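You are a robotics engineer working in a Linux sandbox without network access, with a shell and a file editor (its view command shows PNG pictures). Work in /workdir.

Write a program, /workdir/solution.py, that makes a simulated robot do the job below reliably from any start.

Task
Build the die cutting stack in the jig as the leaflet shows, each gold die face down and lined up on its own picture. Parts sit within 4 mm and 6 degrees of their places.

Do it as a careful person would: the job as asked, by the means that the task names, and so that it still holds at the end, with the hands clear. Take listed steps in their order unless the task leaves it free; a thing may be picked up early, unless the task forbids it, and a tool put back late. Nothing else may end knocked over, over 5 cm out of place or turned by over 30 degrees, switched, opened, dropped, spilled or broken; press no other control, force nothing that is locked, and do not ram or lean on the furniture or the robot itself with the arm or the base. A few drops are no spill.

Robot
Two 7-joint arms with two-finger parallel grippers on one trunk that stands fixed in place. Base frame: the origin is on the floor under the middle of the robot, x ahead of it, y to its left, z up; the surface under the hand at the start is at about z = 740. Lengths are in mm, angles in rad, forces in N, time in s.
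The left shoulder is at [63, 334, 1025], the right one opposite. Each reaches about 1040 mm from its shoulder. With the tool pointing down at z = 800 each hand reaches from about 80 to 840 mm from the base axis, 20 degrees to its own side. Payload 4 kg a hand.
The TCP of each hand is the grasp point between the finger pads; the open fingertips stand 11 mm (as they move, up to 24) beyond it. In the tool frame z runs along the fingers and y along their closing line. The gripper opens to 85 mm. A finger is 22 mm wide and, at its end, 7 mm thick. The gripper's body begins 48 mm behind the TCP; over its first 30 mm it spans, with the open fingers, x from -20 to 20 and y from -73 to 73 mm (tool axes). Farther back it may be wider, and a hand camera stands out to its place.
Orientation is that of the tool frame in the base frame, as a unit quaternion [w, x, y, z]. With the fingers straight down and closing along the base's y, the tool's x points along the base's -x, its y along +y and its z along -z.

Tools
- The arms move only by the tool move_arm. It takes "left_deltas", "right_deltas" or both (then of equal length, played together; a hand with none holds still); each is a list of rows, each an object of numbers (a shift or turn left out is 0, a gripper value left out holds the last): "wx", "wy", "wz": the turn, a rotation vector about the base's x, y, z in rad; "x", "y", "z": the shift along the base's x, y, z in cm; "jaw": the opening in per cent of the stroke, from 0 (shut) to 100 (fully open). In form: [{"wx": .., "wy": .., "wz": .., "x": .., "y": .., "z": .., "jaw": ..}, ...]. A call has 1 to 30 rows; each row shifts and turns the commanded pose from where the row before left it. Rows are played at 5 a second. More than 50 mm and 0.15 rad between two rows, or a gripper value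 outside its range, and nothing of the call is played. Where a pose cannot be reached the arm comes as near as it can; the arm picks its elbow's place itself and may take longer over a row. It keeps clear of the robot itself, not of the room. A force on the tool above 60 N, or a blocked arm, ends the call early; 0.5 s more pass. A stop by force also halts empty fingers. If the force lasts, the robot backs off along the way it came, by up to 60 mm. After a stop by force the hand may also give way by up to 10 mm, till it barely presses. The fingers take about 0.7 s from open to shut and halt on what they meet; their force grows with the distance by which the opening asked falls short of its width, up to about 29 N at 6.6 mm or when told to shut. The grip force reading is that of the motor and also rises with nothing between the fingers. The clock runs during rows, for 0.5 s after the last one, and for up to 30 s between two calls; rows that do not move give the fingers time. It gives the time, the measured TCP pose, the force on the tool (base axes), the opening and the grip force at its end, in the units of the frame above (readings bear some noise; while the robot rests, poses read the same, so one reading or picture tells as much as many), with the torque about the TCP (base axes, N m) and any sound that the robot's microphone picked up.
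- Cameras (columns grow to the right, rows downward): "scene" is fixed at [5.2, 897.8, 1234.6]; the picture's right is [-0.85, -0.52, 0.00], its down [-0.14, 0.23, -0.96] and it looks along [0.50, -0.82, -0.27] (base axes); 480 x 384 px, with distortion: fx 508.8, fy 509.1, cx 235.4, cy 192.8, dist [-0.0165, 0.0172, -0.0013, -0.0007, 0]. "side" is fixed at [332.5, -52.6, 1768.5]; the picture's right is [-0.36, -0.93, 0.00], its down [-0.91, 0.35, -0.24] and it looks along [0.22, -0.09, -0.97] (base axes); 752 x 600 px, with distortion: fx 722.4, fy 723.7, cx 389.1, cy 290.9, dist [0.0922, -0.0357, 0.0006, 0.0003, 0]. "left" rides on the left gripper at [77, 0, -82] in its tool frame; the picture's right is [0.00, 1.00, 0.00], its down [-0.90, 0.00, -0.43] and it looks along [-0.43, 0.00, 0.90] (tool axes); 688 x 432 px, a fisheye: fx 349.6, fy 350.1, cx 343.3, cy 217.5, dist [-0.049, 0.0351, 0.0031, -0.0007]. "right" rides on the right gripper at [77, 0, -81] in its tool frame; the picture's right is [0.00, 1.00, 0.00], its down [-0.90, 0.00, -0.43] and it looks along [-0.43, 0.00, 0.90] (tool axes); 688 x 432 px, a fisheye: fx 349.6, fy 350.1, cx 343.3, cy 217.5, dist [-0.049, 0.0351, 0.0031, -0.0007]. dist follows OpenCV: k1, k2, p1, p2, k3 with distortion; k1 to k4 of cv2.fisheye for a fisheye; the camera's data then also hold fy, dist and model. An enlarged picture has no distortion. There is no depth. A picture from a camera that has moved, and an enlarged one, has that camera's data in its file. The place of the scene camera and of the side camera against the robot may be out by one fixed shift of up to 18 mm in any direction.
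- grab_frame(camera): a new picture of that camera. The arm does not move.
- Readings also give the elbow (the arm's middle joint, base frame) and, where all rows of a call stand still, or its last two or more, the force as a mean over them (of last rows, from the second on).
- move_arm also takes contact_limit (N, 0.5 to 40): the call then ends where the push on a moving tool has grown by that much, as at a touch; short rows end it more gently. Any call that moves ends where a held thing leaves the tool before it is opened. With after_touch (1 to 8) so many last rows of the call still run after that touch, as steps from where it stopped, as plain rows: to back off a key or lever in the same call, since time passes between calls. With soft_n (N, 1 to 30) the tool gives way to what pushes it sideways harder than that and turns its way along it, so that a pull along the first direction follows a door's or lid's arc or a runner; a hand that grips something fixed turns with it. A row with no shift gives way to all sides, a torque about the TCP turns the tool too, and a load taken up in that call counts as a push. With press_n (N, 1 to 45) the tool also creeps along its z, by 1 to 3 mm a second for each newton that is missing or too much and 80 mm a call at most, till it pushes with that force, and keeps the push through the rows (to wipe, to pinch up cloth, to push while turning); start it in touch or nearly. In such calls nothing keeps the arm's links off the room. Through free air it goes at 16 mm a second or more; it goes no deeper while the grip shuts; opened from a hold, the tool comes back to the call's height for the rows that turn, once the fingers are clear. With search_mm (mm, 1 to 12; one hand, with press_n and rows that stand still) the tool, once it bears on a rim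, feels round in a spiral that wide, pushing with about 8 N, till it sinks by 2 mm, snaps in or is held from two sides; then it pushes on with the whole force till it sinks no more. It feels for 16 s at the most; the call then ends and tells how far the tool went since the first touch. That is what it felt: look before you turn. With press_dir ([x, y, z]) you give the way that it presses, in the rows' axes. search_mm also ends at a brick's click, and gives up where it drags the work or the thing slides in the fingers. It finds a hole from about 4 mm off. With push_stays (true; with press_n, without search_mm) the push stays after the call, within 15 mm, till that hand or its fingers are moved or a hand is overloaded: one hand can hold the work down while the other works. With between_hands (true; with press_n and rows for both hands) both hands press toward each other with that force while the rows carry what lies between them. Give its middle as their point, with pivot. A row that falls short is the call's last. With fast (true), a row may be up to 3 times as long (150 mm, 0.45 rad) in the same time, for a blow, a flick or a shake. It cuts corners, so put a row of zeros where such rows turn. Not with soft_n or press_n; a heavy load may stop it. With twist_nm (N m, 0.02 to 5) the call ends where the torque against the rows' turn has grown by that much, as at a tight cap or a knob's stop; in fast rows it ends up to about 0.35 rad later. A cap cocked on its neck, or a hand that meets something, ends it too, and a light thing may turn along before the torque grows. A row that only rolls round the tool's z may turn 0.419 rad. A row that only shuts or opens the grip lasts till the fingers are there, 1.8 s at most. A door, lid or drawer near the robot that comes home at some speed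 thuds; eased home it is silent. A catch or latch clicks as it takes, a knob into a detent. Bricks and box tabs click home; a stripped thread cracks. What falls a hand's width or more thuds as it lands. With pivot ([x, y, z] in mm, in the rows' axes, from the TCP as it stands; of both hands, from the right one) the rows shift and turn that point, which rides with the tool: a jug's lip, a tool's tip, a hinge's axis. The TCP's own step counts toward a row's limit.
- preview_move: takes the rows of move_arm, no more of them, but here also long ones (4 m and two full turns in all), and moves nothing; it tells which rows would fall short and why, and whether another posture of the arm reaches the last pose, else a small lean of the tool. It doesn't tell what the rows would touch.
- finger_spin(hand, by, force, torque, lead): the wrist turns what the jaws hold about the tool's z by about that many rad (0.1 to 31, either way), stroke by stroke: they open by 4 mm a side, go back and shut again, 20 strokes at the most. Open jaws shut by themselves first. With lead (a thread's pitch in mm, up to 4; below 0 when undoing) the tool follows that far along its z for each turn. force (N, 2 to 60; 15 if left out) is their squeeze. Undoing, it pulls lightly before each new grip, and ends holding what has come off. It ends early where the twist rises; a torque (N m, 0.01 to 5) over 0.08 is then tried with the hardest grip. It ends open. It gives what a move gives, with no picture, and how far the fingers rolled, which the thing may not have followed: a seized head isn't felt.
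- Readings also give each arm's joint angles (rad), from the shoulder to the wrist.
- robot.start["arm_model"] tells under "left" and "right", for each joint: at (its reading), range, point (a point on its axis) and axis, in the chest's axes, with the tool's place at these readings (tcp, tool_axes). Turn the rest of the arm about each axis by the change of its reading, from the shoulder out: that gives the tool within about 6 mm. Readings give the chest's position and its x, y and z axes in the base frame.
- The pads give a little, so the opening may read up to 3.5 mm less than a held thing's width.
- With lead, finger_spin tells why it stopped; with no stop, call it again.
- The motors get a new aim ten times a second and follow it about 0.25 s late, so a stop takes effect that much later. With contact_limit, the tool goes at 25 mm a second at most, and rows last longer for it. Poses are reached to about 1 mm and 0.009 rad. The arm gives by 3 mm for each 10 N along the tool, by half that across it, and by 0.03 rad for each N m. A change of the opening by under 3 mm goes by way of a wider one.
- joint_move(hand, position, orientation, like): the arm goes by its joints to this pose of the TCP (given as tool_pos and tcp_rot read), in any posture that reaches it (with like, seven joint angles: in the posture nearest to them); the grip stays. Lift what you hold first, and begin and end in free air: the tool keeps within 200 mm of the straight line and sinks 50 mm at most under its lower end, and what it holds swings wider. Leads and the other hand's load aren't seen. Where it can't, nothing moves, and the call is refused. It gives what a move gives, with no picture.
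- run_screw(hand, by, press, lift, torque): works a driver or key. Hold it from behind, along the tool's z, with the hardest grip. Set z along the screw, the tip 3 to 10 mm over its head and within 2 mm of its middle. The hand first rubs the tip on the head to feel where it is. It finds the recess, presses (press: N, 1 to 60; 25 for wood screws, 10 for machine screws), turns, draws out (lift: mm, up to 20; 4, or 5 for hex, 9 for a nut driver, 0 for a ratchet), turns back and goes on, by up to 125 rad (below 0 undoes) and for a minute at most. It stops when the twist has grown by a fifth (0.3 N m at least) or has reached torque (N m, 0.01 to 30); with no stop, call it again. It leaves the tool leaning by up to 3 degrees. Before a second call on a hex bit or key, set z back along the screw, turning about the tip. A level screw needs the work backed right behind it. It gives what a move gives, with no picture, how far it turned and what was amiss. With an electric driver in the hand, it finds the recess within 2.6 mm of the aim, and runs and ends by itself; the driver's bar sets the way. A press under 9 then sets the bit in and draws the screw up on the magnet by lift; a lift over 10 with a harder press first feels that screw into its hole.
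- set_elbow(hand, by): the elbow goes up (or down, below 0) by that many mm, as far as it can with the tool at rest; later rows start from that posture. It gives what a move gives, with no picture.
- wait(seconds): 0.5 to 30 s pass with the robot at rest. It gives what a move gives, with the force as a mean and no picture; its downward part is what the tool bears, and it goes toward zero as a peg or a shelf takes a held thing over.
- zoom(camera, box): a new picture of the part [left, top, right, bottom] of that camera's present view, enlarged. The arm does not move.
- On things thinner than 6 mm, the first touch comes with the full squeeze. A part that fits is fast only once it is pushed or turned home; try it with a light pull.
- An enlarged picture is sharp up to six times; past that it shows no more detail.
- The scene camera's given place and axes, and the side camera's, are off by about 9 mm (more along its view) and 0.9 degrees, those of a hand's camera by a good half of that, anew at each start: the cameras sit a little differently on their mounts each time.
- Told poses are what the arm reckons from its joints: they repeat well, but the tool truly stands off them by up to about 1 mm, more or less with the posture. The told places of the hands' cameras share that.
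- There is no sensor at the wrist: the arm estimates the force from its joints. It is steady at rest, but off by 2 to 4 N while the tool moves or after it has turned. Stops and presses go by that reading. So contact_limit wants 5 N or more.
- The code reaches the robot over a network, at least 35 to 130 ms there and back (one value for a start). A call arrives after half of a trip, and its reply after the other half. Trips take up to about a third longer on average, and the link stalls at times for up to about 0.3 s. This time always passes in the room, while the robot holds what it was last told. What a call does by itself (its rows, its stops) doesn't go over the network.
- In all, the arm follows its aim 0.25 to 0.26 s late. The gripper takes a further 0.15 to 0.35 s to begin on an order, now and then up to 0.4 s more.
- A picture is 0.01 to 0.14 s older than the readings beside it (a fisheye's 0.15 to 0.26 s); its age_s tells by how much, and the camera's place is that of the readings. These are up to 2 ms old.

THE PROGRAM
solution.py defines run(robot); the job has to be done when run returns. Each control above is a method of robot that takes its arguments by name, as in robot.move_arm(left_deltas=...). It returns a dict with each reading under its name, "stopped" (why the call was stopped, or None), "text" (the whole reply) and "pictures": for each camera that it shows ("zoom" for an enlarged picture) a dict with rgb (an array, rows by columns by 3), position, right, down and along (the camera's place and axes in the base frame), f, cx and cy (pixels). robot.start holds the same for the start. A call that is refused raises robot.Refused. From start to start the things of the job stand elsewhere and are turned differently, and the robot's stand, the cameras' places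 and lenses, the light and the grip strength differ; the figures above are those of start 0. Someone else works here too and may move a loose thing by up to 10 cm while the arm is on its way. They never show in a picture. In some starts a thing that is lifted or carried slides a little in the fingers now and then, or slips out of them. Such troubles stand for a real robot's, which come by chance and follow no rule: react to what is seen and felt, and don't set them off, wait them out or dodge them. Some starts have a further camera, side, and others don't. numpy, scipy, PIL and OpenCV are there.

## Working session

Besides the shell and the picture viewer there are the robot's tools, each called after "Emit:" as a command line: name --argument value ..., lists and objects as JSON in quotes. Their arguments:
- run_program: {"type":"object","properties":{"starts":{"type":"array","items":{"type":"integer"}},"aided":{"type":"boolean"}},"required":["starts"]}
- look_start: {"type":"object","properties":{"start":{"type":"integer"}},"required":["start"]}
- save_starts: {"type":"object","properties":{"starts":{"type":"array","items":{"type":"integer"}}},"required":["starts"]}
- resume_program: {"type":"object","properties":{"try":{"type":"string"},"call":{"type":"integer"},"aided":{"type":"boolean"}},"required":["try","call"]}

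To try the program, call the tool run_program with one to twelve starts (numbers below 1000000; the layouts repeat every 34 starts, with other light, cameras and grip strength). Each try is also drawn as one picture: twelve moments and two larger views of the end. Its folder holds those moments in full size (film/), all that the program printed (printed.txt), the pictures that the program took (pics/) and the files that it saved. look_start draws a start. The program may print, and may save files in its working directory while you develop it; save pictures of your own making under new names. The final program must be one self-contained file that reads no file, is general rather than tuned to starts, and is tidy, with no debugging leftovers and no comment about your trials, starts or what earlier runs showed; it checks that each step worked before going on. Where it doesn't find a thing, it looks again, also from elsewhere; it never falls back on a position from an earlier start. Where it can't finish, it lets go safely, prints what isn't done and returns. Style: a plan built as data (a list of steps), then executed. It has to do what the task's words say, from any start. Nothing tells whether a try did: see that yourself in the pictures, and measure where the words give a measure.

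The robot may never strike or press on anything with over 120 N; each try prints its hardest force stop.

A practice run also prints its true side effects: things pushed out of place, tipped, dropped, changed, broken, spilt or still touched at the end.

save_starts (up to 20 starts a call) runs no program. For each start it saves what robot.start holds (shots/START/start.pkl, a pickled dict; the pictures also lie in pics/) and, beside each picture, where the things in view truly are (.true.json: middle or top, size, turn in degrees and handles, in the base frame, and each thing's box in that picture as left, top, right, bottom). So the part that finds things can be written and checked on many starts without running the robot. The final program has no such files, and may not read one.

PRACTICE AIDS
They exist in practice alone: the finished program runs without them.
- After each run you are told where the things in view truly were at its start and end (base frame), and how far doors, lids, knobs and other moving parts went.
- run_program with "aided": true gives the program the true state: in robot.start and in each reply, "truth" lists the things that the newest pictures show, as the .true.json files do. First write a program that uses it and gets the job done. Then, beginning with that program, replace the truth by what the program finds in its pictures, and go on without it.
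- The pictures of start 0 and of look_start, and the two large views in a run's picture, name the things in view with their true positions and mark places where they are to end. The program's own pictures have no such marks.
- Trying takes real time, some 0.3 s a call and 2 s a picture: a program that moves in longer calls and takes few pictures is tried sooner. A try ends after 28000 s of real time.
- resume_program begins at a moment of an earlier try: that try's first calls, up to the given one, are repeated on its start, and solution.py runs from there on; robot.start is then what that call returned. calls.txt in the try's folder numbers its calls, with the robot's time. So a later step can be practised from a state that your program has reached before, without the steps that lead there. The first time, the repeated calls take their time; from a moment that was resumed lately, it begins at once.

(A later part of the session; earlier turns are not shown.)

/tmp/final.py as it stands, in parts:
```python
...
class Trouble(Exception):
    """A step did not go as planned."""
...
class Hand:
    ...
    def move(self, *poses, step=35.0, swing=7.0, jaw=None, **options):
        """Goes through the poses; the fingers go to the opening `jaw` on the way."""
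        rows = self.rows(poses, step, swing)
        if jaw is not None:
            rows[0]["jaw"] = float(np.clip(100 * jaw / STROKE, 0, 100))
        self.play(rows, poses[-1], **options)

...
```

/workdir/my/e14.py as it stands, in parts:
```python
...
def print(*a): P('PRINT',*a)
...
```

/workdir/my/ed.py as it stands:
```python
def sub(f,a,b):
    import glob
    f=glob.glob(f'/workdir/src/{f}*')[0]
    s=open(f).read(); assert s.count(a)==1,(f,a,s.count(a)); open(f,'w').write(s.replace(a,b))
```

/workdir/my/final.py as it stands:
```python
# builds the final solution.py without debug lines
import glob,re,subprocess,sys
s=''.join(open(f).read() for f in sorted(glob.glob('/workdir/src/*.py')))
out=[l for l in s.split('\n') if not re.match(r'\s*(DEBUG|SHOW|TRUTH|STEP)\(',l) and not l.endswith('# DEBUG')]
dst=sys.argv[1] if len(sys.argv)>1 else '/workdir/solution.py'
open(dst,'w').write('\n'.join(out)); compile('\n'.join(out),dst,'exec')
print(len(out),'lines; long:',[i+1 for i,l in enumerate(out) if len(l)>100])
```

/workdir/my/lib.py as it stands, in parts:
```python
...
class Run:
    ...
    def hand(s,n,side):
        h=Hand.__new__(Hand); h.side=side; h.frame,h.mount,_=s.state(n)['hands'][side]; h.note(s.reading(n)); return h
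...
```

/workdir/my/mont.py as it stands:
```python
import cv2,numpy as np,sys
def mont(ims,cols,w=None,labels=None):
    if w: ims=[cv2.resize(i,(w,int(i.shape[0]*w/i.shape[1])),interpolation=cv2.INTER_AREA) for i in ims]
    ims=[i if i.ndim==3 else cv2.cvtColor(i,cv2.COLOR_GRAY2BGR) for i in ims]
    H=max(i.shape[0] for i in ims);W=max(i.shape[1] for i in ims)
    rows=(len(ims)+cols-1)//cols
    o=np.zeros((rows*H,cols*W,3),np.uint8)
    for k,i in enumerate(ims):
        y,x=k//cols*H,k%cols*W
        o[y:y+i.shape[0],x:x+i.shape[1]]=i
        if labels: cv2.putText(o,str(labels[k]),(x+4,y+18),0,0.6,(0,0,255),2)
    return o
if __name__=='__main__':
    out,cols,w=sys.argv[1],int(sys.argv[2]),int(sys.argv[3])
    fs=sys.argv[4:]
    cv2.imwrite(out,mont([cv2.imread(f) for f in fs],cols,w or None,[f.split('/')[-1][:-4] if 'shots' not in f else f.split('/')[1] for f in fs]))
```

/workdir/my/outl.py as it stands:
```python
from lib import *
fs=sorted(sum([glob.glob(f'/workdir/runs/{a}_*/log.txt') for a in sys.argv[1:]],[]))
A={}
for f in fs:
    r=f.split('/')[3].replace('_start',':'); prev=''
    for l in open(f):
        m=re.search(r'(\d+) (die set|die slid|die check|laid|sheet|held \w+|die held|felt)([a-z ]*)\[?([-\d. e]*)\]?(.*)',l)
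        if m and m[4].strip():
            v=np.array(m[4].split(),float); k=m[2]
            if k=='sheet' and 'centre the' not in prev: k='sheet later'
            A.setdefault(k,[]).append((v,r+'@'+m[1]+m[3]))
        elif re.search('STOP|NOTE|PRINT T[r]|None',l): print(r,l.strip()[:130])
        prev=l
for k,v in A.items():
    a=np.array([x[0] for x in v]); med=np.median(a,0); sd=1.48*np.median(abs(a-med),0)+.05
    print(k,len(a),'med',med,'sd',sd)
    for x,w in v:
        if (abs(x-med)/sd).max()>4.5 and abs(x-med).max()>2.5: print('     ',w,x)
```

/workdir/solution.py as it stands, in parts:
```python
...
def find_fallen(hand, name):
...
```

```bash
cd /workdir && cat > my/t.py <<'E'
from lib import *
o=[]
for d in sorted(glob.glob('runs/03[456]_*')+glob.glob('runs/043_*')):
    rec=pickle.load(open(d+'/rec.pkl','rb'))
    for l in open(d+'/log.txt'):
        m=re.match(r'\s+(\d+) die held',l)
        if m: n=int(m[1]); o.append((rec[n-2][2]['right_gripper_force'],rec[n-3][2]['right_gripper_force']))
print(sorted(o)[:12]); print(sorted(x[1] for x in o)[:12])
E
python3 my/t.py; python3 my/outl.py 043 2>&1 | tail -30 | cut -c1-200
```

```text
[(0.1, 11.1), (5.7, 6.4), (6.0, 6.2), (6.1, 6.0), (6.3, 6.5), (6.4, 7.0), (6.6, 6.5), (6.6, 6.9), (6.7, 6.4), (6.8, 7.1), (6.8, 7.5), (6.9, 6.5)]
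[6.0, 6.2, 6.2, 6.4, 6.4, 6.5, 6.5, 6.5, 6.8, 6.9, 6.9, 6.9]
043:315 PRINT Trying to set the teacup die on its picture: the teacup die is neither on its peg nor on the stack
043:322 247 die check bow None
043:322 333 die check bow None
043:323 285 die check tulip None
043:323 285 die check bow None
043:323 285 die check teacup None
043:323 STOP 341 move_arm stopped in row 1 (left hand): the held thing left the tool; the commanded pose is now the measured one
043:323 PRINT Trying to lay the top plate: stopped in row 1 (left hand): the held thing left the tool; the commanded pose is now the measu
043:323 393 die check bow None
laid 40 med [-0.04  0.77  0.64  0.08 -0.03  0.  ] sd [0.49 0.63 1.08 0.36 0.15 0.11]
      043:309@56 green plate  [32.41 -9.65  1.86  4.25  3.29  0.07]
      043:309@59 green plate  [ -3.18 -14.35   1.6    7.6    2.68  -0.03]
held left 46 med [-0.67  0.22  0.01 -0.13  0.03 -0.26] sd [1.16 1.76 0.9  0.39 0.33 0.29]
      043:323@47  [ 8.13  0.39 -0.   -0.13  0.04 -0.19]
      043:323@374  [ 6.25 -8.11  0.48 -0.08 -0.38  1.09]
      043:324@278  [-8.85  0.85  0.76  0.17 -0.14  0.27]
held right 46 med [-0.31  0.82  0.15 -0.03  0.   -0.03] sd [1.31 1.35 1.03 0.36 0.19 0.21]
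      043:323@381  [-6.61  4.71 -2.35 -1.44  0.01 -1.05]
felt 12 med [ -0.04 789.72] sd [0.28 0.35]
sheet 12 med [ 0.01  2.76 -0.34] sd [1.18 1.25 0.3 ]
sheet later 24 med [0.17 0.21 0.04] sd [0.55 0.62 0.26]
die held 103 med [-0.39  0.42  0.67 -0.67 -0.43 -0.49] sd [1.22 0.8  0.3  0.64 0.61 0.73]
      043:309@262  [-0.87 -1.2   0.44 -2.18  1.1   6.41]
die set 116 med [ 0.48 -0.17 -0.06] sd [0.8  0.68 1.08]
      043:309@282 gift tag  [ 4.11  9.16 -4.48]
      043:309@327 bow  [ -6.48 -10.04   4.45]
      043:320@246 oak leaf  [-0.17  0.55 -5.91]
die slid 28 med [-0.65 -0.16  0.01] sd [0.89 0.55 0.34]
      043:309@335 bow  [-4.05 -4.95  1.37]
die check 193 med [ 0.2  -0.33 -0.32] sd [0.98 0.92 0.92]
```

```bash
cd /workdir && grep -h "die grip" runs/03[56]_*/log.txt runs/043_*/log.txt | awk '{print $NF}' | sort -n | head -8 | tr '\n' ' '; cat > my/t.py <<'E'
from ed import sub
sub('12',"STROKE = 85.0\n","STROKE = 85.0\nHOLDING_FORCE, FIRM_FORCE = 4.0, 10.0\n")
sub('50',"self.squeeze > 5 and","self.squeeze > HOLDING_FORCE and")
sub('64',"if hand.squeeze < 10:","if hand.squeeze < FIRM_FORCE:")
sub('64',"if hand.squeeze < 6:","if hand.squeeze < HOLDING_FORCE:")
sub('64','''    hand.move(hand.way_down[0], step=15)
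''','''    hand.move(hand.way_down[0], step=15)
    if hand.squeeze < HOLDING_FORCE:
        raise Trouble(f"the {name} die has slipped out of the fingers")
''')
sub('62','''DRAW_GRIPS =''','''# Depth, lean and offset of the left hand's grip; the later ones reach a rack that is farther off.
DRAW_GRIPS =''')
sub('62','''    """Brings a flat part from the rack into the jig, unless it has slipped and fallen into it."""
''','''    """Brings a flat part from the rack into the jig.

    After a slip it may lie in the jig already. Its twin farther back in the rack does not count.
    """
''')
sub('64','''def find_fallen(hand, name):
''','''def find_fallen(hand, name):
    """The pose of a die that lies anywhere on the stack."""
''')
E
python3 my/t.py && python3 my/final.py && cp -r src old/src_044 && cp solution.py old/solution_044.py; grep -n -i -E "debug|truth|open\(|start [0-9]|trial|import" solution.py
```

```text
10.0 10.0 10.1 10.1 10.2 10.3 10.4 10.4 1352 lines; long: []
8:from collections import namedtuple
9:from contextlib import suppress
10:from itertools import product
12:import cv2
13:import numpy as np
14:from numpy.linalg import inv, norm
15:from scipy.spatial.transform import Rotation
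324:    def misses(trial, matches):
327:            points = carry(place(trial, k), points)
```

Emit:
run_program --starts '[329,330,331,332,333,334,335,336,337,338,339,349]'

```text
start 329: the program ran to its end; ended at 645 s after 353 calls; force stops 0; side effects: none; picture: runs/044_start329/film.png
truly, at the start (base frame, mm): green cutting plate middle [657.0, 49.0, 827.0], turned -87.0 degrees; garden topper sheet middle [659.0, -1.0, 826.0], turned -87.0 degrees; wild rose die middle [587.0, -583.0, 776.0], turned -53.0 degrees; butterfly die middle [709.0, -408.0, 776.0], turned -128.0 degrees; tulip die middle [572.0, -513.0, 776.0], turned -53.0 degrees; heart die middle [660.0, -565.0, 776.0], turned -105.0 degrees; teacup die middle [557.0, -442.0, 776.0], turned -43.0 degrees; bow die middle [647.0, -495.0, 776.0], turned -93.0 degrees; bluebird die middle [741.0, -549.0, 776.0], turned -58.0 degrees; oak leaf die middle [631.0, -426.0, 776.0], turned -73.0 degrees; gift tag die middle [726.0, -478.0, 776.0], turned -88.0 degrees; milky shim middle [654.0, 99.0, 827.0], turned -87.0 degrees; green cutting plate middle [652.0, 149.0, 827.0], turned -87.0 degrees; plate rack middle [656.0, 71.0, 759.0], turned -87.0 degrees; die board middle [648.0, -495.0, 758.0], turned -78.0 degrees
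truly, at the end (base frame, mm): green cutting plate middle [734.0, -209.0, 792.0], turned -90.0 degrees; garden topper sheet middle [733.0, -210.0, 793.0], turned -90.0 degrees; wild rose die middle [780.0, -162.0, 794.0], turned -90.0 degrees; butterfly die middle [781.0, -208.0, 794.0], turned -110.0 degrees; tulip die middle [781.0, -258.0, 794.0], turned -74.0 degrees; heart die middle [731.0, -161.0, 794.0], turned -102.0 degrees; teacup die middle [733.0, -209.0, 794.0], turned -91.0 degrees; bow die middle [733.0, -259.0, 794.0], turned -80.0 degrees; bluebird die middle [685.0, -163.0, 794.0], turned -88.0 degrees; oak leaf die middle [685.0, -208.0, 794.0], turned -126.0 degrees; gift tag die middle [687.0, -257.0, 794.0], turned -65.0 degrees; milky shim middle [734.0, -209.0, 795.0], turned -90.0 degrees; green cutting plate middle [733.0, -209.0, 797.0], turned -90.0 degrees; die board middle [648.0, -495.0, 758.0], turned -78.0 degrees
The stack is built.

start 330: the program ran to its end; ended at 622 s after 360 calls; force stops 0; side effects: none; picture: runs/044_start330/film.png
truly, at the start (base frame, mm): green cutting plate middle [689.0, 139.0, 827.0], turned -123.0 degrees; garden topper sheet middle [661.0, 98.0, 826.0], turned -123.0 degrees; wild rose die middle [580.0, -462.0, 776.0], turned -79.0 degrees; butterfly die middle [768.0, -361.0, 776.0], turned -154.0 degrees; tulip die middle [598.0, -392.0, 776.0], turned -79.0 degrees; heart die middle [654.0, -479.0, 776.0], turned -131.0 degrees; teacup die middle [617.0, -323.0, 776.0], turned -69.0 degrees; bow die middle [673.0, -411.0, 776.0], turned -119.0 degrees; bluebird die middle [732.0, -502.0, 776.0], turned -84.0 degrees; oak leaf die middle [690.0, -342.0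, 776.0], turned -99.0 degrees; gift tag die middle [751.0, -432.0, 776.0], turned -114.0 degrees; milky shim middle [716.0, 181.0, 827.0], turned -123.0 degrees; green cutting plate middle [744.0, 223.0, 827.0], turned -123.0 degrees; die board middle [675.0, -412.0, 758.0], turned -104.0 degrees; plate rack middle [701.0, 158.0, 759.0], turned -123.0 degrees
truly, at the end (base frame, mm): green cutting plate middle [734.0, -109.0, 792.0], turned -90.0 degrees; garden topper sheet middle [732.0, -110.0, 793.0], turned -90.0 degrees; wild rose die middle [780.0, -61.0, 794.0], turned -90.0 degrees; butterfly die middle [779.0, -109.0, 794.0], turned -110.0 degrees; tulip die middle [779.0, -158.0, 794.0], turned -74.0 degrees; heart die middle [730.0, -63.0, 794.0], turned -103.0 degrees; teacup die middle [733.0, -109.0, 794.0], turned -90.0 degrees; bow die middle [731.0, -159.0, 794.0], turned -80.0 degrees; bluebird die middle [682.0, -64.0, 794.0], turned -88.0 degrees; oak leaf die middle [683.0, -108.0, 794.0], turned -125.0 degrees; gift tag die middle [687.0, -157.0, 794.0], turned -64.0 degrees; milky shim middle [732.0, -109.0, 795.0], turned -90.0 degrees; green cutting plate middle [733.0, -110.0, 797.0], turned -90.0 degrees; die board middle [675.0, -412.0, 758.0], turned -104.0 degrees
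The stack is built.

start 331: the program ran to its end; ended at 590 s after 333 calls; force stops 0; side effects: none; picture: runs/044_start331/film.png
truly, at the start (base frame, mm): green cutting plate middle [611.0, 272.0, 827.0], turned -60.0 degrees; garden topper sheet middle [636.0, 228.0, 826.0], turned -60.0 degrees; wild rose die middle [523.0, -322.0, 776.0], turned -68.0 degrees; butterfly die middle [687.0, -185.0, 776.0], turned -143.0 degrees; tulip die middle [527.0, -250.0, 776.0], turned -68.0 degrees; heart die middle [599.0, -324.0, 776.0], turned -120.0 degrees; teacup die middle [531.0, -178.0, 776.0], turned -58.0 degrees; bow die middle [604.0, -253.0, 776.0], turned -108.0 degrees; bluebird die middle [681.0, -330.0, 776.0], turned -73.0 degrees; oak leaf die middle [607.0, -182.0, 776.0], turned -88.0 degrees; gift tag die middle [685.0, -258.0, 776.0], turned -103.0 degrees; milky shim middle [586.0, 315.0, 827.0], turned -60.0 degrees; green cutting plate middle [561.0, 359.0, 827.0], turned -60.0 degrees; plate rack middle [600.0, 291.0, 759.0], turned -60.0 degrees; die board middle [606.0, -254.0, 758.0], turned -93.0 degrees
truly, at the end (base frame, mm): green cutting plate middle [582.0, -10.0, 792.0], turned -90.0 degrees; garden topper sheet middle [583.0, -10.0, 793.0], turned -90.0 degrees; wild rose die middle [630.0, 39.0, 794.0], turned -90.0 degrees; butterfly die middle [630.0, -9.0, 794.0], turned -111.0 degrees; tulip die middle [630.0, -58.0, 794.0], turned -74.0 degrees; heart die middle [581.0, 39.0, 794.0], turned -102.0 degrees; teacup die middle [584.0, -10.0, 794.0], turned -90.0 degrees; bow die middle [583.0, -59.0, 794.0], turned -79.0 degrees; bluebird die middle [535.0, 37.0, 794.0], turned -88.0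 degrees; oak leaf die middle [534.0, -8.0, 794.0], turned -126.0 degrees; gift tag die middle [536.0, -57.0, 794.0], turned -63.0 degrees; milky shim middle [584.0, -9.0, 795.0], turned -90.0 degrees; green cutting plate middle [583.0, -9.0, 797.0], turned -90.0 degrees; ink cube middle [498.0, -610.0, 750.0], turned -100.0 degrees; plate rack middle [599.0, 292.0, 759.0], turned -60.0 degrees; sequin tin middle [608.0, -605.0, 751.0], turned -90.0 degrees
The stack is built.

start 332: the program ran to its end; ended at 642 s after 360 calls; force stops 0; side effects: none; picture: runs/044_start332/film.png
truly, at the start (base frame, mm): green cutting plate middle [598.0, 62.0, 827.0], turned -60.0 degrees; garden topper sheet middle [623.0, 18.0, 826.0], turned -60.0 degrees; wild rose die middle [520.0, -566.0, 776.0], turned -53.0 degrees; butterfly die middle [643.0, -392.0, 776.0], turned -128.0 degrees; tulip die middle [505.0, -496.0, 776.0], turned -53.0 degrees; heart die middle [593.0, -548.0, 776.0], turned -105.0 degrees; teacup die middle [490.0, -425.0, 776.0], turned -43.0 degrees; bow die middle [580.0, -479.0, 776.0], turned -93.0 degrees; bluebird die middle [674.0, -533.0, 776.0], turned -58.0 degrees; oak leaf die middle [564.0, -409.0, 776.0], turned -73.0 degrees; gift tag die middle [659.0, -462.0, 776.0], turned -88.0 degrees; milky shim middle [573.0, 105.0, 827.0], turned -60.0 degrees; green cutting plate middle [547.0, 148.0, 827.0], turned -60.0 degrees; die board middle [582.0, -479.0, 758.0], turned -78.0 degrees; ink cube middle [548.0, -760.0, 750.0], turned -100.0 degrees; sequin tin middle [658.0, -755.0, 751.0], turned -90.0 degrees
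truly, at the end (base frame, mm): green cutting plate middle [633.0, -159.0, 792.0], turned -90.0 degrees; garden topper sheet middle [633.0, -159.0, 793.0], turned -90.0 degrees; wild rose die middle [680.0, -110.0, 794.0], turned -89.0 degrees; butterfly die middle [680.0, -156.0, 794.0], turned -110.0 degrees; tulip die middle [681.0, -207.0, 794.0], turned -75.0 degrees; heart die middle [630.0, -110.0, 794.0], turned -102.0 degrees; teacup die middle [633.0, -158.0, 794.0], turned -88.0 degrees; bow die middle [632.0, -208.0, 794.0], turned -79.0 degrees; bluebird die middle [585.0, -112.0, 794.0], turned -88.0 degrees; oak leaf die middle [584.0, -157.0, 794.0], turned -123.0 degrees; gift tag die middle [586.0, -205.0, 794.0], turned -62.0 degrees; milky shim middle [633.0, -159.0, 795.0], turned -90.0 degrees; green cutting plate middle [633.0, -159.0, 797.0], turned -90.0 degrees; die board middle [582.0, -479.0, 758.0], turned -78.0 degrees
The stack is built.

start 333: the program ran to its end; ended at 699 s after 379 calls; force stops 0; side effects: none; picture: runs/044_start333/film.png
truly, at the start (base frame, mm): green cutting plate middle [693.0, 76.0, 827.0], turned -58.0 degrees; garden topper sheet middle [719.0, 33.0, 826.0], turned -58.0 degrees; wild rose die middle [601.0, -510.0, 776.0], turned -56.0 degrees; butterfly die middle [733.0, -342.0, 776.0], turned -131.0 degrees; tulip die middle [590.0, -439.0, 776.0], turned -56.0 degrees; heart die middle [676.0, -495.0, 776.0], turned -108.0 degrees; teacup die middle [579.0, -367.0, 776.0], turned -46.0 degrees; bow die middle [666.0, -425.0, 776.0], turned -96.0 degrees; bluebird die middle [757.0, -485.0, 776.0], turned -61.0 degrees; oak leaf die middle [654.0, -355.0, 776.0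], turned -76.0 degrees; gift tag die middle [746.0, -413.0, 776.0], turned -91.0 degrees; milky shim middle [667.0, 119.0, 827.0], turned -58.0 degrees; green cutting plate middle [641.0, 161.0, 827.0], turned -58.0 degrees; die board middle [668.0, -426.0, 758.0], turned -81.0 degrees; plate rack middle [681.0, 95.0, 759.0], turned -58.0 degrees
truly, at the end (base frame, mm): green cutting plate middle [683.0, -159.0, 792.0], turned -90.0 degrees; garden topper sheet middle [683.0, -159.0, 793.0], turned -90.0 degrees; wild rose die middle [730.0, -111.0, 794.0], turned -90.0 degrees; butterfly die middle [730.0, -157.0, 794.0], turned -110.0 degrees; tulip die middle [731.0, -207.0, 794.0], turned -74.0 degrees; heart die middle [682.0, -110.0, 794.0], turned -103.0 degrees; teacup die middle [683.0, -160.0, 794.0], turned -88.0 degrees; bow die middle [683.0, -208.0, 794.0], turned -80.0 degrees; bluebird die middle [634.0, -112.0, 794.0], turned -88.0 degrees; oak leaf die middle [634.0, -157.0, 794.0], turned -127.0 degrees; gift tag die middle [638.0, -205.0, 794.0], turned -65.0 degrees; milky shim middle [667.0, 119.0, 827.0], turned -58.0 degrees; green cutting plate middle [682.0, -159.0, 796.0], turned -90.0 degrees; die board middle [668.0, -426.0, 758.0], turned -81.0 degrees
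Trying to lay the shim: the left hand fell short by 138 mm, 18 deg
Trying to seat the shim: the milky shim does not lie in the pocket
Trying to seat the shim: the milky shim does not lie in the pocket
Trying to seat the shim: the milky shim does not lie in the pocket
The stack is built.

start 334: the program ran to its end; ended at 633 s after 356 calls; force stops 0; side effects: none; picture: runs/044_start334/film.png
truly, at the start (base frame, mm): green cutting plate middle [543.0, 299.0, 827.0], turned -101.0 degrees; garden topper sheet middle [533.0, 250.0, 826.0], turned -101.0 degrees; wild rose die middle [461.0, -348.0, 776.0], turned -74.0 degrees; butterfly die middle [638.0, -229.0, 776.0], turned -149.0 degrees; tulip die middle [472.0, -277.0, 776.0], turned -74.0 degrees; heart die middle [536.0, -357.0, 776.0], turned -126.0 degrees; teacup die middle [484.0, -206.0, 776.0], turned -64.0 degrees; bow die middle [549.0, -288.0, 776.0], turned -114.0 degrees; bluebird die middle [617.0, -372.0, 776.0], turned -79.0 degrees; oak leaf die middle [559.0, -217.0, 776.0], turned -94.0 degrees; gift tag die middle [629.0, -301.0, 776.0], turned -109.0 degrees; milky shim middle [552.0, 348.0, 827.0], turned -101.0 degrees; green cutting plate middle [561.0, 397.0, 827.0], turned -101.0 degrees; plate rack middle [547.0, 321.0, 759.0], turned -101.0 degrees; die board middle [550.0, -289.0, 758.0], turned -99.0 degrees
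truly, at the end (base frame, mm): green cutting plate middle [584.0, -9.0, 792.0], turned -90.0 degrees; garden topper sheet middle [583.0, -10.0, 793.0], turned -90.0 degrees; wild rose die middle [631.0, 38.0, 794.0], turned -90.0 degrees; butterfly die middle [631.0, -10.0, 794.0], turned -110.0 degrees; tulip die middle [629.0, -59.0, 794.0], turned -75.0 degrees; heart die middle [581.0, 38.0, 794.0], turned -103.0 degrees; teacup die middle [583.0, -10.0, 794.0], turned -91.0 degrees; bow die middle [583.0, -60.0, 794.0], turned -80.0 degrees; bluebird die middle [534.0, 37.0, 794.0], turned -88.0 degrees; oak leaf die middle [535.0, -8.0, 794.0], turned -126.0 degrees; gift tag die middle [536.0, -57.0, 794.0], turned -65.0 degrees; milky shim middle [583.0, -9.0, 795.0], turned -90.0 degrees; green cutting plate middle [583.0, -9.0, 797.0], turned -90.0 degrees; plate rack middle [547.0, 321.0, 759.0], turned -101.0 degrees; ink cube middle [498.0, -610.0, 750.0], turned -100.0 degrees; die board middle [550.0, -289.0, 758.0], turned -99.0 degrees
The stack is built.

start 335: the program ran to its end; ended at 606 s after 352 calls; force stops 0; side effects: none; picture: runs/044_start335/film.png
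truly, at the start (base frame, mm): green cutting plate middle [602.0, 164.0, 827.0], turned -86.0 degrees; garden topper sheet middle [605.0, 114.0, 826.0], turned -86.0 degrees; wild rose die middle [506.0, -426.0, 776.0], turned -67.0 degrees; butterfly die middle [668.0, -286.0, 776.0], turned -142.0 degrees; tulip die middle [509.0, -354.0, 776.0], turned -67.0 degrees; heart die middle [582.0, -426.0, 776.0], turned -119.0 degrees; teacup die middle [512.0, -282.0, 776.0], turned -57.0 degrees; bow die middle [586.0, -356.0, 776.0], turned -107.0 degrees; bluebird die middle [664.0, -432.0, 776.0], turned -72.0 degrees; oak leaf die middle [588.0, -284.0, 776.0], turned -87.0 degrees; gift tag die middle [667.0, -359.0, 776.0], turned -102.0 degrees; milky shim middle [598.0, 214.0, 827.0], turned -86.0 degrees; green cutting plate middle [595.0, 264.0, 827.0], turned -86.0 degrees; plate rack middle [600.0, 186.0, 759.0], turned -86.0 degrees; die board middle [588.0, -356.0, 758.0], turned -92.0 degrees
truly, at the end (base frame, mm): green cutting plate middle [634.0, -109.0, 792.0], turned -90.0 degrees; garden topper sheet middle [633.0, -110.0, 793.0], turned -90.0 degrees; wild rose die middle [681.0, -61.0, 794.0], turned -90.0 degrees; butterfly die middle [680.0, -109.0, 794.0], turned -111.0 degrees; tulip die middle [681.0, -157.0, 794.0], turned -74.0 degrees; heart die middle [630.0, -61.0, 794.0], turned -103.0 degrees; teacup die middle [634.0, -110.0, 794.0], turned -90.0 degrees; bow die middle [632.0, -158.0, 794.0], turned -80.0 degrees; bluebird die middle [585.0, -62.0, 794.0], turned -89.0 degrees; oak leaf die middle [585.0, -108.0, 794.0], turned -127.0 degrees; gift tag die middle [585.0, -156.0, 794.0], turned -64.0 degrees; milky shim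 middle [633.0, -109.0, 795.0], turned -90.0 degrees; green cutting plate middle [634.0, -109.0, 797.0], turned -90.0 degrees; die board middle [588.0, -356.0, 758.0], turned -92.0 degrees
The stack is built.

start 336: the program ran to its end; ended at 615 s after 355 calls; force stops 0; side effects: none; picture: runs/044_start336/film.png
truly, at the start (base frame, mm): green cutting plate middle [684.0, 81.0, 827.0], turned -86.0 degrees; garden topper sheet middle [687.0, 31.0, 826.0], turned -86.0 degrees; wild rose die middle [572.0, -481.0, 776.0], turned -61.0 degrees; butterfly die middle [719.0, -326.0, 776.0], turned -136.0 degrees; tulip die middle [568.0, -409.0, 776.0], turned -61.0 degrees; heart die middle [648.0, -474.0, 776.0], turned -113.0 degrees; teacup die middle [564.0, -338.0, 776.0], turned -51.0 degrees; bow die middle [645.0, -404.0, 776.0], turned -101.0 degrees; bluebird die middle [730.0, -471.0, 776.0], turned -66.0 degrees; oak leaf die middle [640.0, -332.0, 776.0], turned -81.0 degrees; gift tag die middle [726.0, -399.0, 776.0], turned -96.0 degrees; milky shim middle [681.0, 131.0, 827.0], turned -86.0 degrees; green cutting plate middle [677.0, 181.0, 827.0], turned -86.0 degrees; plate rack middle [682.0, 103.0, 759.0], turned -86.0 degrees; die board middle [647.0, -404.0, 758.0], turned -86.0 degrees
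truly, at the end (base frame, mm): green cutting plate middle [732.0, -159.0, 792.0], turned -90.0 degrees; garden topper sheet middle [733.0, -159.0, 793.0], turned -90.0 degrees; wild rose die middle [780.0, -111.0, 794.0], turned -91.0 degrees; butterfly die middle [780.0, -156.0, 794.0], turned -110.0 degrees; tulip die middle [780.0, -207.0, 794.0], turned -75.0 degrees; heart die middle [731.0, -111.0, 794.0], turned -103.0 degrees; teacup die middle [735.0, -159.0, 794.0], turned -90.0 degrees; bow die middle [732.0, -208.0, 794.0], turned -80.0 degrees; bluebird die middle [684.0, -112.0, 794.0], turned -88.0 degrees; oak leaf die middle [684.0, -158.0, 794.0], turned -126.0 degrees; gift tag die middle [687.0, -205.0, 794.0], turned -65.0 degrees; milky shim middle [733.0, -159.0, 795.0], turned -90.0 degrees; green cutting plate middle [732.0, -160.0, 797.0], turned -90.0 degrees; die board middle [647.0, -404.0, 758.0], turned -86.0 degrees
The stack is built.

start 337: the program ran to its end; ended at 635 s after 354 calls; force stops 0; side effects: none; picture: runs/044_start337/film.png
truly, at the start (base frame, mm): green cutting plate middle [565.0, 143.0, 827.0], turned -122.0 degrees; garden topper sheet middle [539.0, 101.0, 826.0], turned -122.0 degrees; wild rose die middle [582.0, -490.0, 776.0], turned -65.0 degrees; butterfly die middle [738.0, -344.0, 776.0], turned -140.0 degrees; tulip die middle [582.0, -418.0, 776.0], turned -65.0 degrees; heart die middle [657.0, -487.0, 776.0], turned -117.0 degrees; teacup die middle [582.0, -346.0, 776.0], turned -55.0 degrees; bow die middle [659.0, -417.0, 776.0], turned -105.0 degrees; bluebird die middle [739.0, -489.0, 776.0], turned -70.0 degrees; oak leaf die middle [658.0, -345.0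, 776.0], turned -85.0 degrees; gift tag die middle [740.0, -417.0, 776.0], turned -100.0 degrees; milky shim middle [591.0, 186.0, 827.0], turned -122.0 degrees; green cutting plate middle [618.0, 228.0, 827.0], turned -122.0 degrees; plate rack middle [577.0, 162.0, 759.0], turned -122.0 degrees; die stack leaflet middle [898.0, -60.0, 873.0], turned -89.0 degrees
truly, at the end (base frame, mm): green cutting plate middle [633.0, -110.0, 792.0], turned -90.0 degrees; garden topper sheet middle [632.0, -110.0, 793.0], turned -90.0 degrees; wild rose die middle [679.0, -61.0, 794.0], turned -91.0 degrees; butterfly die middle [680.0, -108.0, 794.0], turned -110.0 degrees; tulip die middle [679.0, -158.0, 794.0], turned -74.0 degrees; heart die middle [630.0, -61.0, 794.0], turned -103.0 degrees; teacup die middle [631.0, -110.0, 794.0], turned -90.0 degrees; bow die middle [632.0, -158.0, 794.0], turned -80.0 degrees; bluebird die middle [583.0, -62.0, 794.0], turned -88.0 degrees; oak leaf die middle [583.0, -107.0, 794.0], turned -125.0 degrees; gift tag die middle [585.0, -157.0, 794.0], turned -66.0 degrees; milky shim middle [632.0, -109.0, 795.0], turned -90.0 degrees; green cutting plate middle [633.0, -109.0, 797.0], turned -90.0 degrees; die board middle [660.0, -417.0, 758.0], turned -90.0 degrees
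The stack is built.

start 338: the program ran to its end; ended at 617 s after 349 calls; force stops 0; side effects: none; picture: runs/044_start338/film.png
truly, at the start (base frame, mm): green cutting plate middle [647.0, 120.0, 827.0], turned -76.0 degrees; garden topper sheet middle [659.0, 71.0, 826.0], turned -76.0 degrees; wild rose die middle [494.0, -443.0, 776.0], turned -78.0 degrees; butterfly die middle [679.0, -338.0, 776.0], turned -153.0 degrees; tulip die middle [510.0, -373.0, 776.0], turned -78.0 degrees; heart die middle [568.0, -458.0, 776.0], turned -130.0 degrees; teacup die middle [527.0, -303.0, 776.0], turned -68.0 degrees; bow die middle [586.0, -390.0, 776.0], turned -118.0 degrees; bluebird die middle [647.0, -479.0, 776.0], turned -83.0 degrees; oak leaf die middle [601.0, -320.0, 776.0], turned -98.0 degrees; gift tag die middle [664.0, -409.0, 776.0], turned -113.0 degrees; milky shim middle [635.0, 168.0, 827.0], turned -76.0 degrees; green cutting plate middle [623.0, 217.0, 827.0], turned -76.0 degrees; die board middle [587.0, -391.0, 758.0], turned -103.0 degrees
truly, at the end (base frame, mm): green cutting plate middle [633.0, -109.0, 792.0], turned -90.0 degrees; garden topper sheet middle [633.0, -109.0, 793.0], turned -90.0 degrees; wild rose die middle [680.0, -61.0, 794.0], turned -90.0 degrees; butterfly die middle [680.0, -108.0, 794.0], turned -111.0 degrees; tulip die middle [679.0, -157.0, 794.0], turned -75.0 degrees; heart die middle [630.0, -60.0, 794.0], turned -103.0 degrees; teacup die middle [634.0, -109.0, 794.0], turned -91.0 degrees; bow die middle [633.0, -159.0, 794.0], turned -80.0 degrees; bluebird die middle [584.0, -62.0, 794.0], turned -88.0 degrees; oak leaf die middle [584.0, -107.0, 794.0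], turned -127.0 degrees; gift tag die middle [585.0, -156.0, 794.0], turned -64.0 degrees; milky shim middle [633.0, -109.0, 795.0], turned -90.0 degrees; green cutting plate middle [633.0, -109.0, 797.0], turned -90.0 degrees; die board middle [587.0, -391.0, 758.0], turned -103.0 degrees
The stack is built.

start 339: the program ran to its end; ended at 640 s after 371 calls; force stops 0; side effects: none; picture: runs/044_start339/film.png
truly, at the start (base frame, mm): green cutting plate middle [656.0, 189.0, 827.0], turned -93.0 degrees; garden topper sheet middle [653.0, 139.0, 826.0], turned -93.0 degrees; wild rose die middle [602.0, -361.0, 776.0], turned -63.0 degrees; butterfly die middle [753.0, -210.0, 776.0], turned -138.0 degrees; tulip die middle [599.0, -289.0, 776.0], turned -63.0 degrees; heart die middle [677.0, -356.0, 776.0], turned -115.0 degrees; teacup die middle [597.0, -217.0, 776.0], turned -53.0 degrees; bow die middle [677.0, -285.0, 776.0], turned -103.0 degrees; bluebird die middle [760.0, -355.0, 776.0], turned -68.0 degrees; oak leaf die middle [673.0, -214.0, 776.0], turned -83.0 degrees; gift tag die middle [758.0, -283.0, 776.0], turned -98.0 degrees; milky shim middle [659.0, 239.0, 827.0], turned -93.0 degrees; green cutting plate middle [661.0, 289.0, 827.0], turned -93.0 degrees; plate rack middle [657.0, 211.0, 759.0], turned -93.0 degrees; die board middle [678.0, -286.0, 758.0], turned -88.0 degrees
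truly, at the end (base frame, mm): green cutting plate middle [683.0, -10.0, 792.0], turned -90.0 degrees; garden topper sheet middle [684.0, -11.0, 793.0], turned -90.0 degrees; wild rose die middle [731.0, 37.0, 794.0], turned -90.0 degrees; butterfly die middle [732.0, -10.0, 794.0], turned -109.0 degrees; tulip die middle [732.0, -58.0, 794.0], turned -75.0 degrees; heart die middle [682.0, 38.0, 794.0], turned -102.0 degrees; teacup die middle [684.0, -11.0, 794.0], turned -89.0 degrees; bow die middle [684.0, -60.0, 794.0], turned -79.0 degrees; bluebird die middle [636.0, 36.0, 794.0], turned -89.0 degrees; oak leaf die middle [635.0, -10.0, 794.0], turned -127.0 degrees; gift tag die middle [639.0, -59.0, 794.0], turned -65.0 degrees; milky shim middle [683.0, -9.0, 795.0], turned -90.0 degrees; green cutting plate middle [683.0, -10.0, 797.0], turned -90.0 degrees; ink cube middle [598.0, -610.0, 750.0], turned -100.0 degrees
The stack is built.

start 349: the program ran to its end; ended at 602 s after 342 calls; force stops 0; side effects: none; picture: runs/044_start349/film.png
truly, at the start (base frame, mm): green cutting plate middle [610.0, 244.0, 827.0], turned -106.0 degrees; garden topper sheet middle [596.0, 196.0, 826.0], turned -106.0 degrees; wild rose die middle [535.0, -367.0, 776.0], turned -83.0 degrees; butterfly die middle [729.0, -276.0, 776.0], turned -158.0 degrees; tulip die middle [557.0, -298.0, 776.0], turned -83.0 degrees; heart die middle [608.0, -387.0, 776.0], turned -135.0 degrees; teacup die middle [580.0, -230.0, 776.0], turned -73.0 degrees; bow die middle [631.0, -321.0, 776.0], turned -123.0 degrees; bluebird die middle [685.0, -415.0, 776.0], turned -88.0 degrees; oak leaf die middle [652.0, -253.0, 776.0], turned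 -103.0 degrees; gift tag die middle [708.0, -346.0, 776.0], turned -118.0 degrees; milky shim middle [624.0, 292.0, 827.0], turned -106.0 degrees; green cutting plate middle [638.0, 340.0, 827.0], turned -106.0 degrees; plate rack middle [617.0, 266.0, 759.0], turned -106.0 degrees; die board middle [632.0, -322.0, 758.0], turned -108.0 degrees; die stack leaflet middle [886.0, 99.0, 873.0], turned -87.0 degrees
truly, at the end (base frame, mm): green cutting plate middle [633.0, -9.0, 792.0], turned -90.0 degrees; garden topper sheet middle [633.0, -10.0, 793.0], turned -90.0 degrees; wild rose die middle [680.0, 38.0, 794.0], turned -89.0 degrees; butterfly die middle [682.0, -9.0, 794.0], turned -109.0 degrees; tulip die middle [681.0, -57.0, 794.0], turned -73.0 degrees; heart die middle [632.0, 39.0, 794.0], turned -102.0 degrees; teacup die middle [633.0, -11.0, 794.0], turned -88.0 degrees; bow die middle [634.0, -60.0, 794.0], turned -80.0 degrees; bluebird die middle [585.0, 37.0, 794.0], turned -88.0 degrees; oak leaf die middle [584.0, -8.0, 794.0], turned -126.0 degrees; gift tag die middle [588.0, -57.0, 794.0], turned -66.0 degrees; milky shim middle [633.0, -9.0, 795.0], turned -90.0 degrees; green cutting plate middle [634.0, -9.0, 797.0], turned -90.0 degrees; ink cube middle [548.0, -610.0, 750.0], turned -100.0 degrees; die board middle [632.0, -322.0, 758.0], turned -108.0 degrees; plate rack middle [617.0, 266.0, 759.0], turned -106.0 degrees
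The stack is built.
```

```bash
cd /workdir; sed -n 255,345p runs/044_start333/calls.txt | awk '{printf "%s:%s:%s ", $1,$2,substr($4,1,5)} NF>4{print $0}'; echo; python3 - <<'E'
import glob,json
L=[l.split() for l in open('/workdir/runs/044_start333/calls.txt')]
z=[l[0] for l in L if len(l)>3 and l[3]=='zoom']
fs=sorted(glob.glob('/workdir/runs/044_start333/pics/*_zoom.json'))
for c,f in zip(z,fs):
    if int(c)>255: d=json.load(open(f)); print(c,f[-13:-10],[round(x) for x in d['position']],end=' | ')
E
```

```text
255:444.4:zoom 256:447.7:move_ 257:451.5:move_ 258:451.6:zoom 259:451.8:zoom 260:455.7:move_ 261:456.9:move_ 262:458.1:move_ 263:459.2:move_ 264:463.7:joint 265:465.4:move_ 266:466.2:move_ 267:467.4:move_ 268:488.6:joint 269:492.6:move_ 270:496.4:move_ 271:496.6:zoom 272:496.7:zoom 273:498.8:move_ 274:498.9:zoom 275:499.0:zoom 276:501.0:move_ 277:502.4:move_ 278:502.5:zoom 279:502.6:zoom 280:504.8:move_ 281:504.9:zoom 282:505.0:zoom 283:507.6:move_ 284:507.6:zoom 285:507.8:zoom 286:510.2:move_ 287:511.4:move_ 288:512.6:move_ 289:519.0:joint 290:520.2:move_ 291:521.4:move_ 292:522.6:move_ 293:529.6:joint 294:533.6:move_ 295:537.4:move_ 296:537.5:zoom 297:537.6:zoom 298:540.0:move_ 299:540.1:zoom 300:540.2:zoom 301:542.8:move_ 302:542.9:zoom 303:543.0:zoom 304:545.0:move_ 305:546.2:move_ 306:547.4:move_ 307:553.9:joint 308:555.1:move_ 309:556.3:move_ 310:557.5:move_ 311:564.4:joint 312:568.4:move_ 313:572.2:move_ 314:572.3:zoom 315:572.4:zoom 316:574.9:move_ 317:575.0:zoom 318:575.2:zoom 319:577.7:move_ 320:577.8:zoom 321:577.9:zoom 322:579.9:move_ 323:581.1:move_ 324:582.4:move_ 325:588.8:joint 326:590.0:move_ 327:591.2:move_ 328:592.4:move_ 329:599.3:joint 330:603.4:move_ 331:607.2:move_ 332:607.3:zoom 333:607.4:zoom 334:609.8:move_ 335:609.9:zoom 336:610.1:zoom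 337:614.8:move_ 338:617.0:move_ 339:620.8:move_ 340:620.9:zoom 341:621.0:zoom 342:625.3:move_ 343:625.4:zoom 344:625.5:zoom 345:628.9:move_ 
258 297 [644, 140, 1240] | 259 298 [622, -317, 1210] | 271 312 [653, 31, 1170] | 272 313 [681, -217, 1060] | 274 315 [654, 31, 1170] | 275 316 [622, -247, 1069] | 278 319 [654, 32, 1170] | 279 320 [682, -217, 1059] | 281 322 [654, 32, 1170] | 282 323 [622, -247, 1070] | 284 325 [654, 32, 1170] | 285 326 [692, -186, 1090] | 296 338 [654, 31, 1170] | 297 339 [681, -217, 1060] | 299 341 [654, 31, 1170] | 300 342 [622, -248, 1070] | 302 344 [654, 31, 1170] | 303 345 [692, -188, 1090] | 314 357 [654, 31, 1170] | 315 358 [683, -217, 1059] | 317 360 [654, 31, 1170] | 318 361 [621, -247, 1070] | 320 364 [654, 31, 1170] | 321 365 [692, -186, 1090] | 332 376 [653, 32, 1170] | 333 377 [682, -216, 1060] | 335 380 [653, 32, 1170] | 336 381 [622, -247, 1070] | 340 385 [644, 141, 1240] | 341 386 [621, -317, 1210] | 343 388 [688, 196, 1039] | 344 389 [621, -317, 1210] | 346 391 [688, 197, 987] | 347 392 [621, -317, 1210] | 352 397 [621, -317, 1210] | 359 405 [653, 31, 1170] | 367 413 [653, 31, 1170] | 368 414 [681, -217, 1060] | 371 418 [692, -156, 1000] | 
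```

View /workdir/runs/044_start333/film.png

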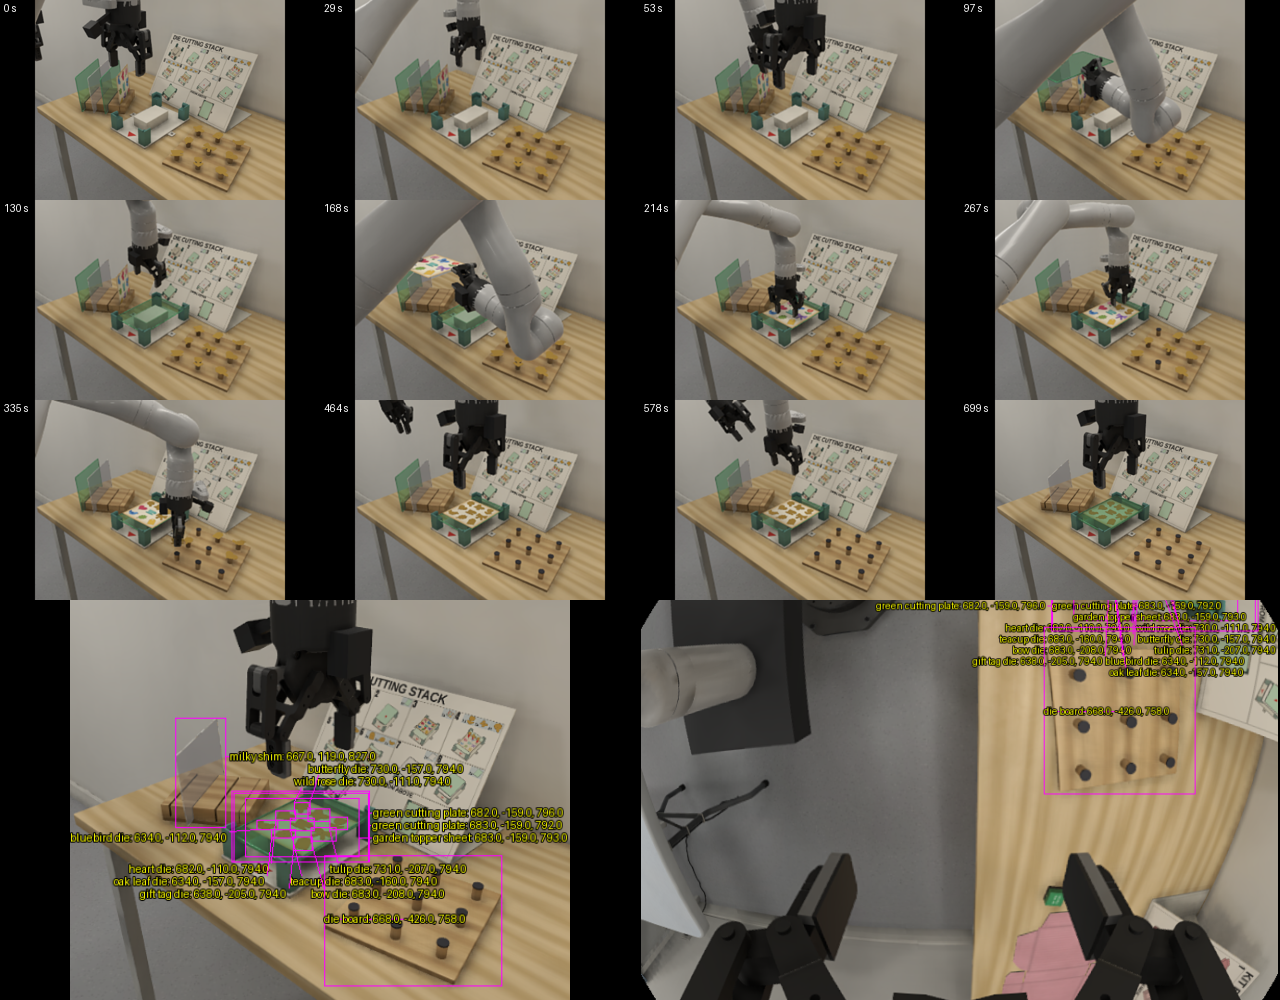

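```bash
cd /workdir && cat > solution.py <<'E'
def run(robot):
    print(robot.start["text"][:1500])
E
python3 -c "
from PIL import Image
n=[297,298,315,316]
W=Image.new('RGB',(1376,1120))
for i,k in enumerate(n):
    im=Image.open(f'runs/044_start333/pics/{k}_zoom.png'); im.thumbnail((688,560)); W.paste(im,(688*(i%2),560*(i//2)))
W.save('my/m.png')"
```

```text
(no output)
```

Emit:
resume_program --try "044_start333" --call 260

```text
start 333: the program ran to its end; ended at 456 s after 0 calls; force stops 0; side effects: none; picture: runs/045_start333/film.png
truly, at the start (base frame, mm): green cutting plate middle [693.0, 76.0, 827.0], turned -58.0 degrees; garden topper sheet middle [719.0, 33.0, 826.0], turned -58.0 degrees; wild rose die middle [601.0, -510.0, 776.0], turned -56.0 degrees; butterfly die middle [733.0, -342.0, 776.0], turned -131.0 degrees; tulip die middle [590.0, -439.0, 776.0], turned -56.0 degrees; heart die middle [676.0, -495.0, 776.0], turned -108.0 degrees; teacup die middle [579.0, -367.0, 776.0], turned -46.0 degrees; bow die middle [666.0, -425.0, 776.0], turned -96.0 degrees; bluebird die middle [757.0, -485.0, 776.0], turned -61.0 degrees; oak leaf die middle [654.0, -355.0, 776.0], turned -76.0 degrees; gift tag die middle [746.0, -413.0, 776.0], turned -91.0 degrees; milky shim middle [667.0, 119.0, 827.0], turned -58.0 degrees; green cutting plate middle [641.0, 161.0, 827.0], turned -58.0 degrees; die board middle [668.0, -426.0, 758.0], turned -81.0 degrees; plate rack middle [681.0, 95.0, 759.0], turned -58.0 degrees
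truly, at the end (base frame, mm): green cutting plate middle [683.0, -159.0, 792.0], turned -90.0 degrees; garden topper sheet middle [683.0, -159.0, 793.0], turned -90.0 degrees; wild rose die middle [730.0, -111.0, 794.0], turned -90.0 degrees; butterfly die middle [730.0, -157.0, 794.0], turned -110.0 degrees; tulip die middle [731.0, -207.0, 794.0], turned -74.0 degrees; heart die middle [682.0, -110.0, 794.0], turned -103.0 degrees; teacup die middle [683.0, -160.0, 794.0], turned -88.0 degrees; bow die middle [683.0, -208.0, 794.0], turned -80.0 degrees; bluebird die middle [634.0, -112.0, 794.0], turned -88.0 degrees; oak leaf die middle [634.0, -157.0, 794.0], turned -127.0 degrees; gift tag die middle [638.0, -205.0, 794.0], turned -65.0 degrees; milky shim middle [667.0, 119.0, 827.0], turned -58.0 degrees; green cutting plate middle [641.0, 161.0, 827.0], turned -58.0 degrees; plate rack middle [681.0, 95.0, 759.0], turned -58.0 degrees
time_s: 455.7
left_tool_pos: [621.2, 129.0, 1076.3]
left_tcp_rot: [0.009, 0.986, 0.119, 0.117]
left_contact_force: [2.4, 0.5, -0.8]
left_ft_torque: [-0.05, 0.07, 0.07]
left_finger_gap: 30.0
left_gripper_force: 0.2
left_joint angles: [0.883, 1.178, 2.173, 1.086, 1.609, -2.042, -3.06]
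left_elbow: [319.9, 37.9, 1181.2]
left hand out of reach, approached as far as the arm can: row 3 (row 3: joint 6, 7 at its end (1 is at the shoulder); short by 28.0 mm and 0.105 rad)
right_tool_pos: [573.9, -239.9, 1148.3]
right_tcp_rot: [-0.43, 0.89, -0.058, 0.141]
right_contact_force: [0.7, 1.1, 1.2]
right_ft_torque: [-0.22, 0.28, 0.11]
right_finger_gap: 85.2
right_gripper_force: 0.0
right_joint angles: [0.183, 0.398, 0.749, 1.534, -1.185, 1.588, 0.581]
right_elbow: [226.0, -307.0, 1411.0]
left joints allow a turn about the tool's z of: [6.109, 0.0]
chest position: [-0.0, 0.1, 1024.7]
chest axes: [[1.0, 0.0, 0.0], [0.0, 1.0, 0.0], [0.0, 0.0, 1.0]]
```

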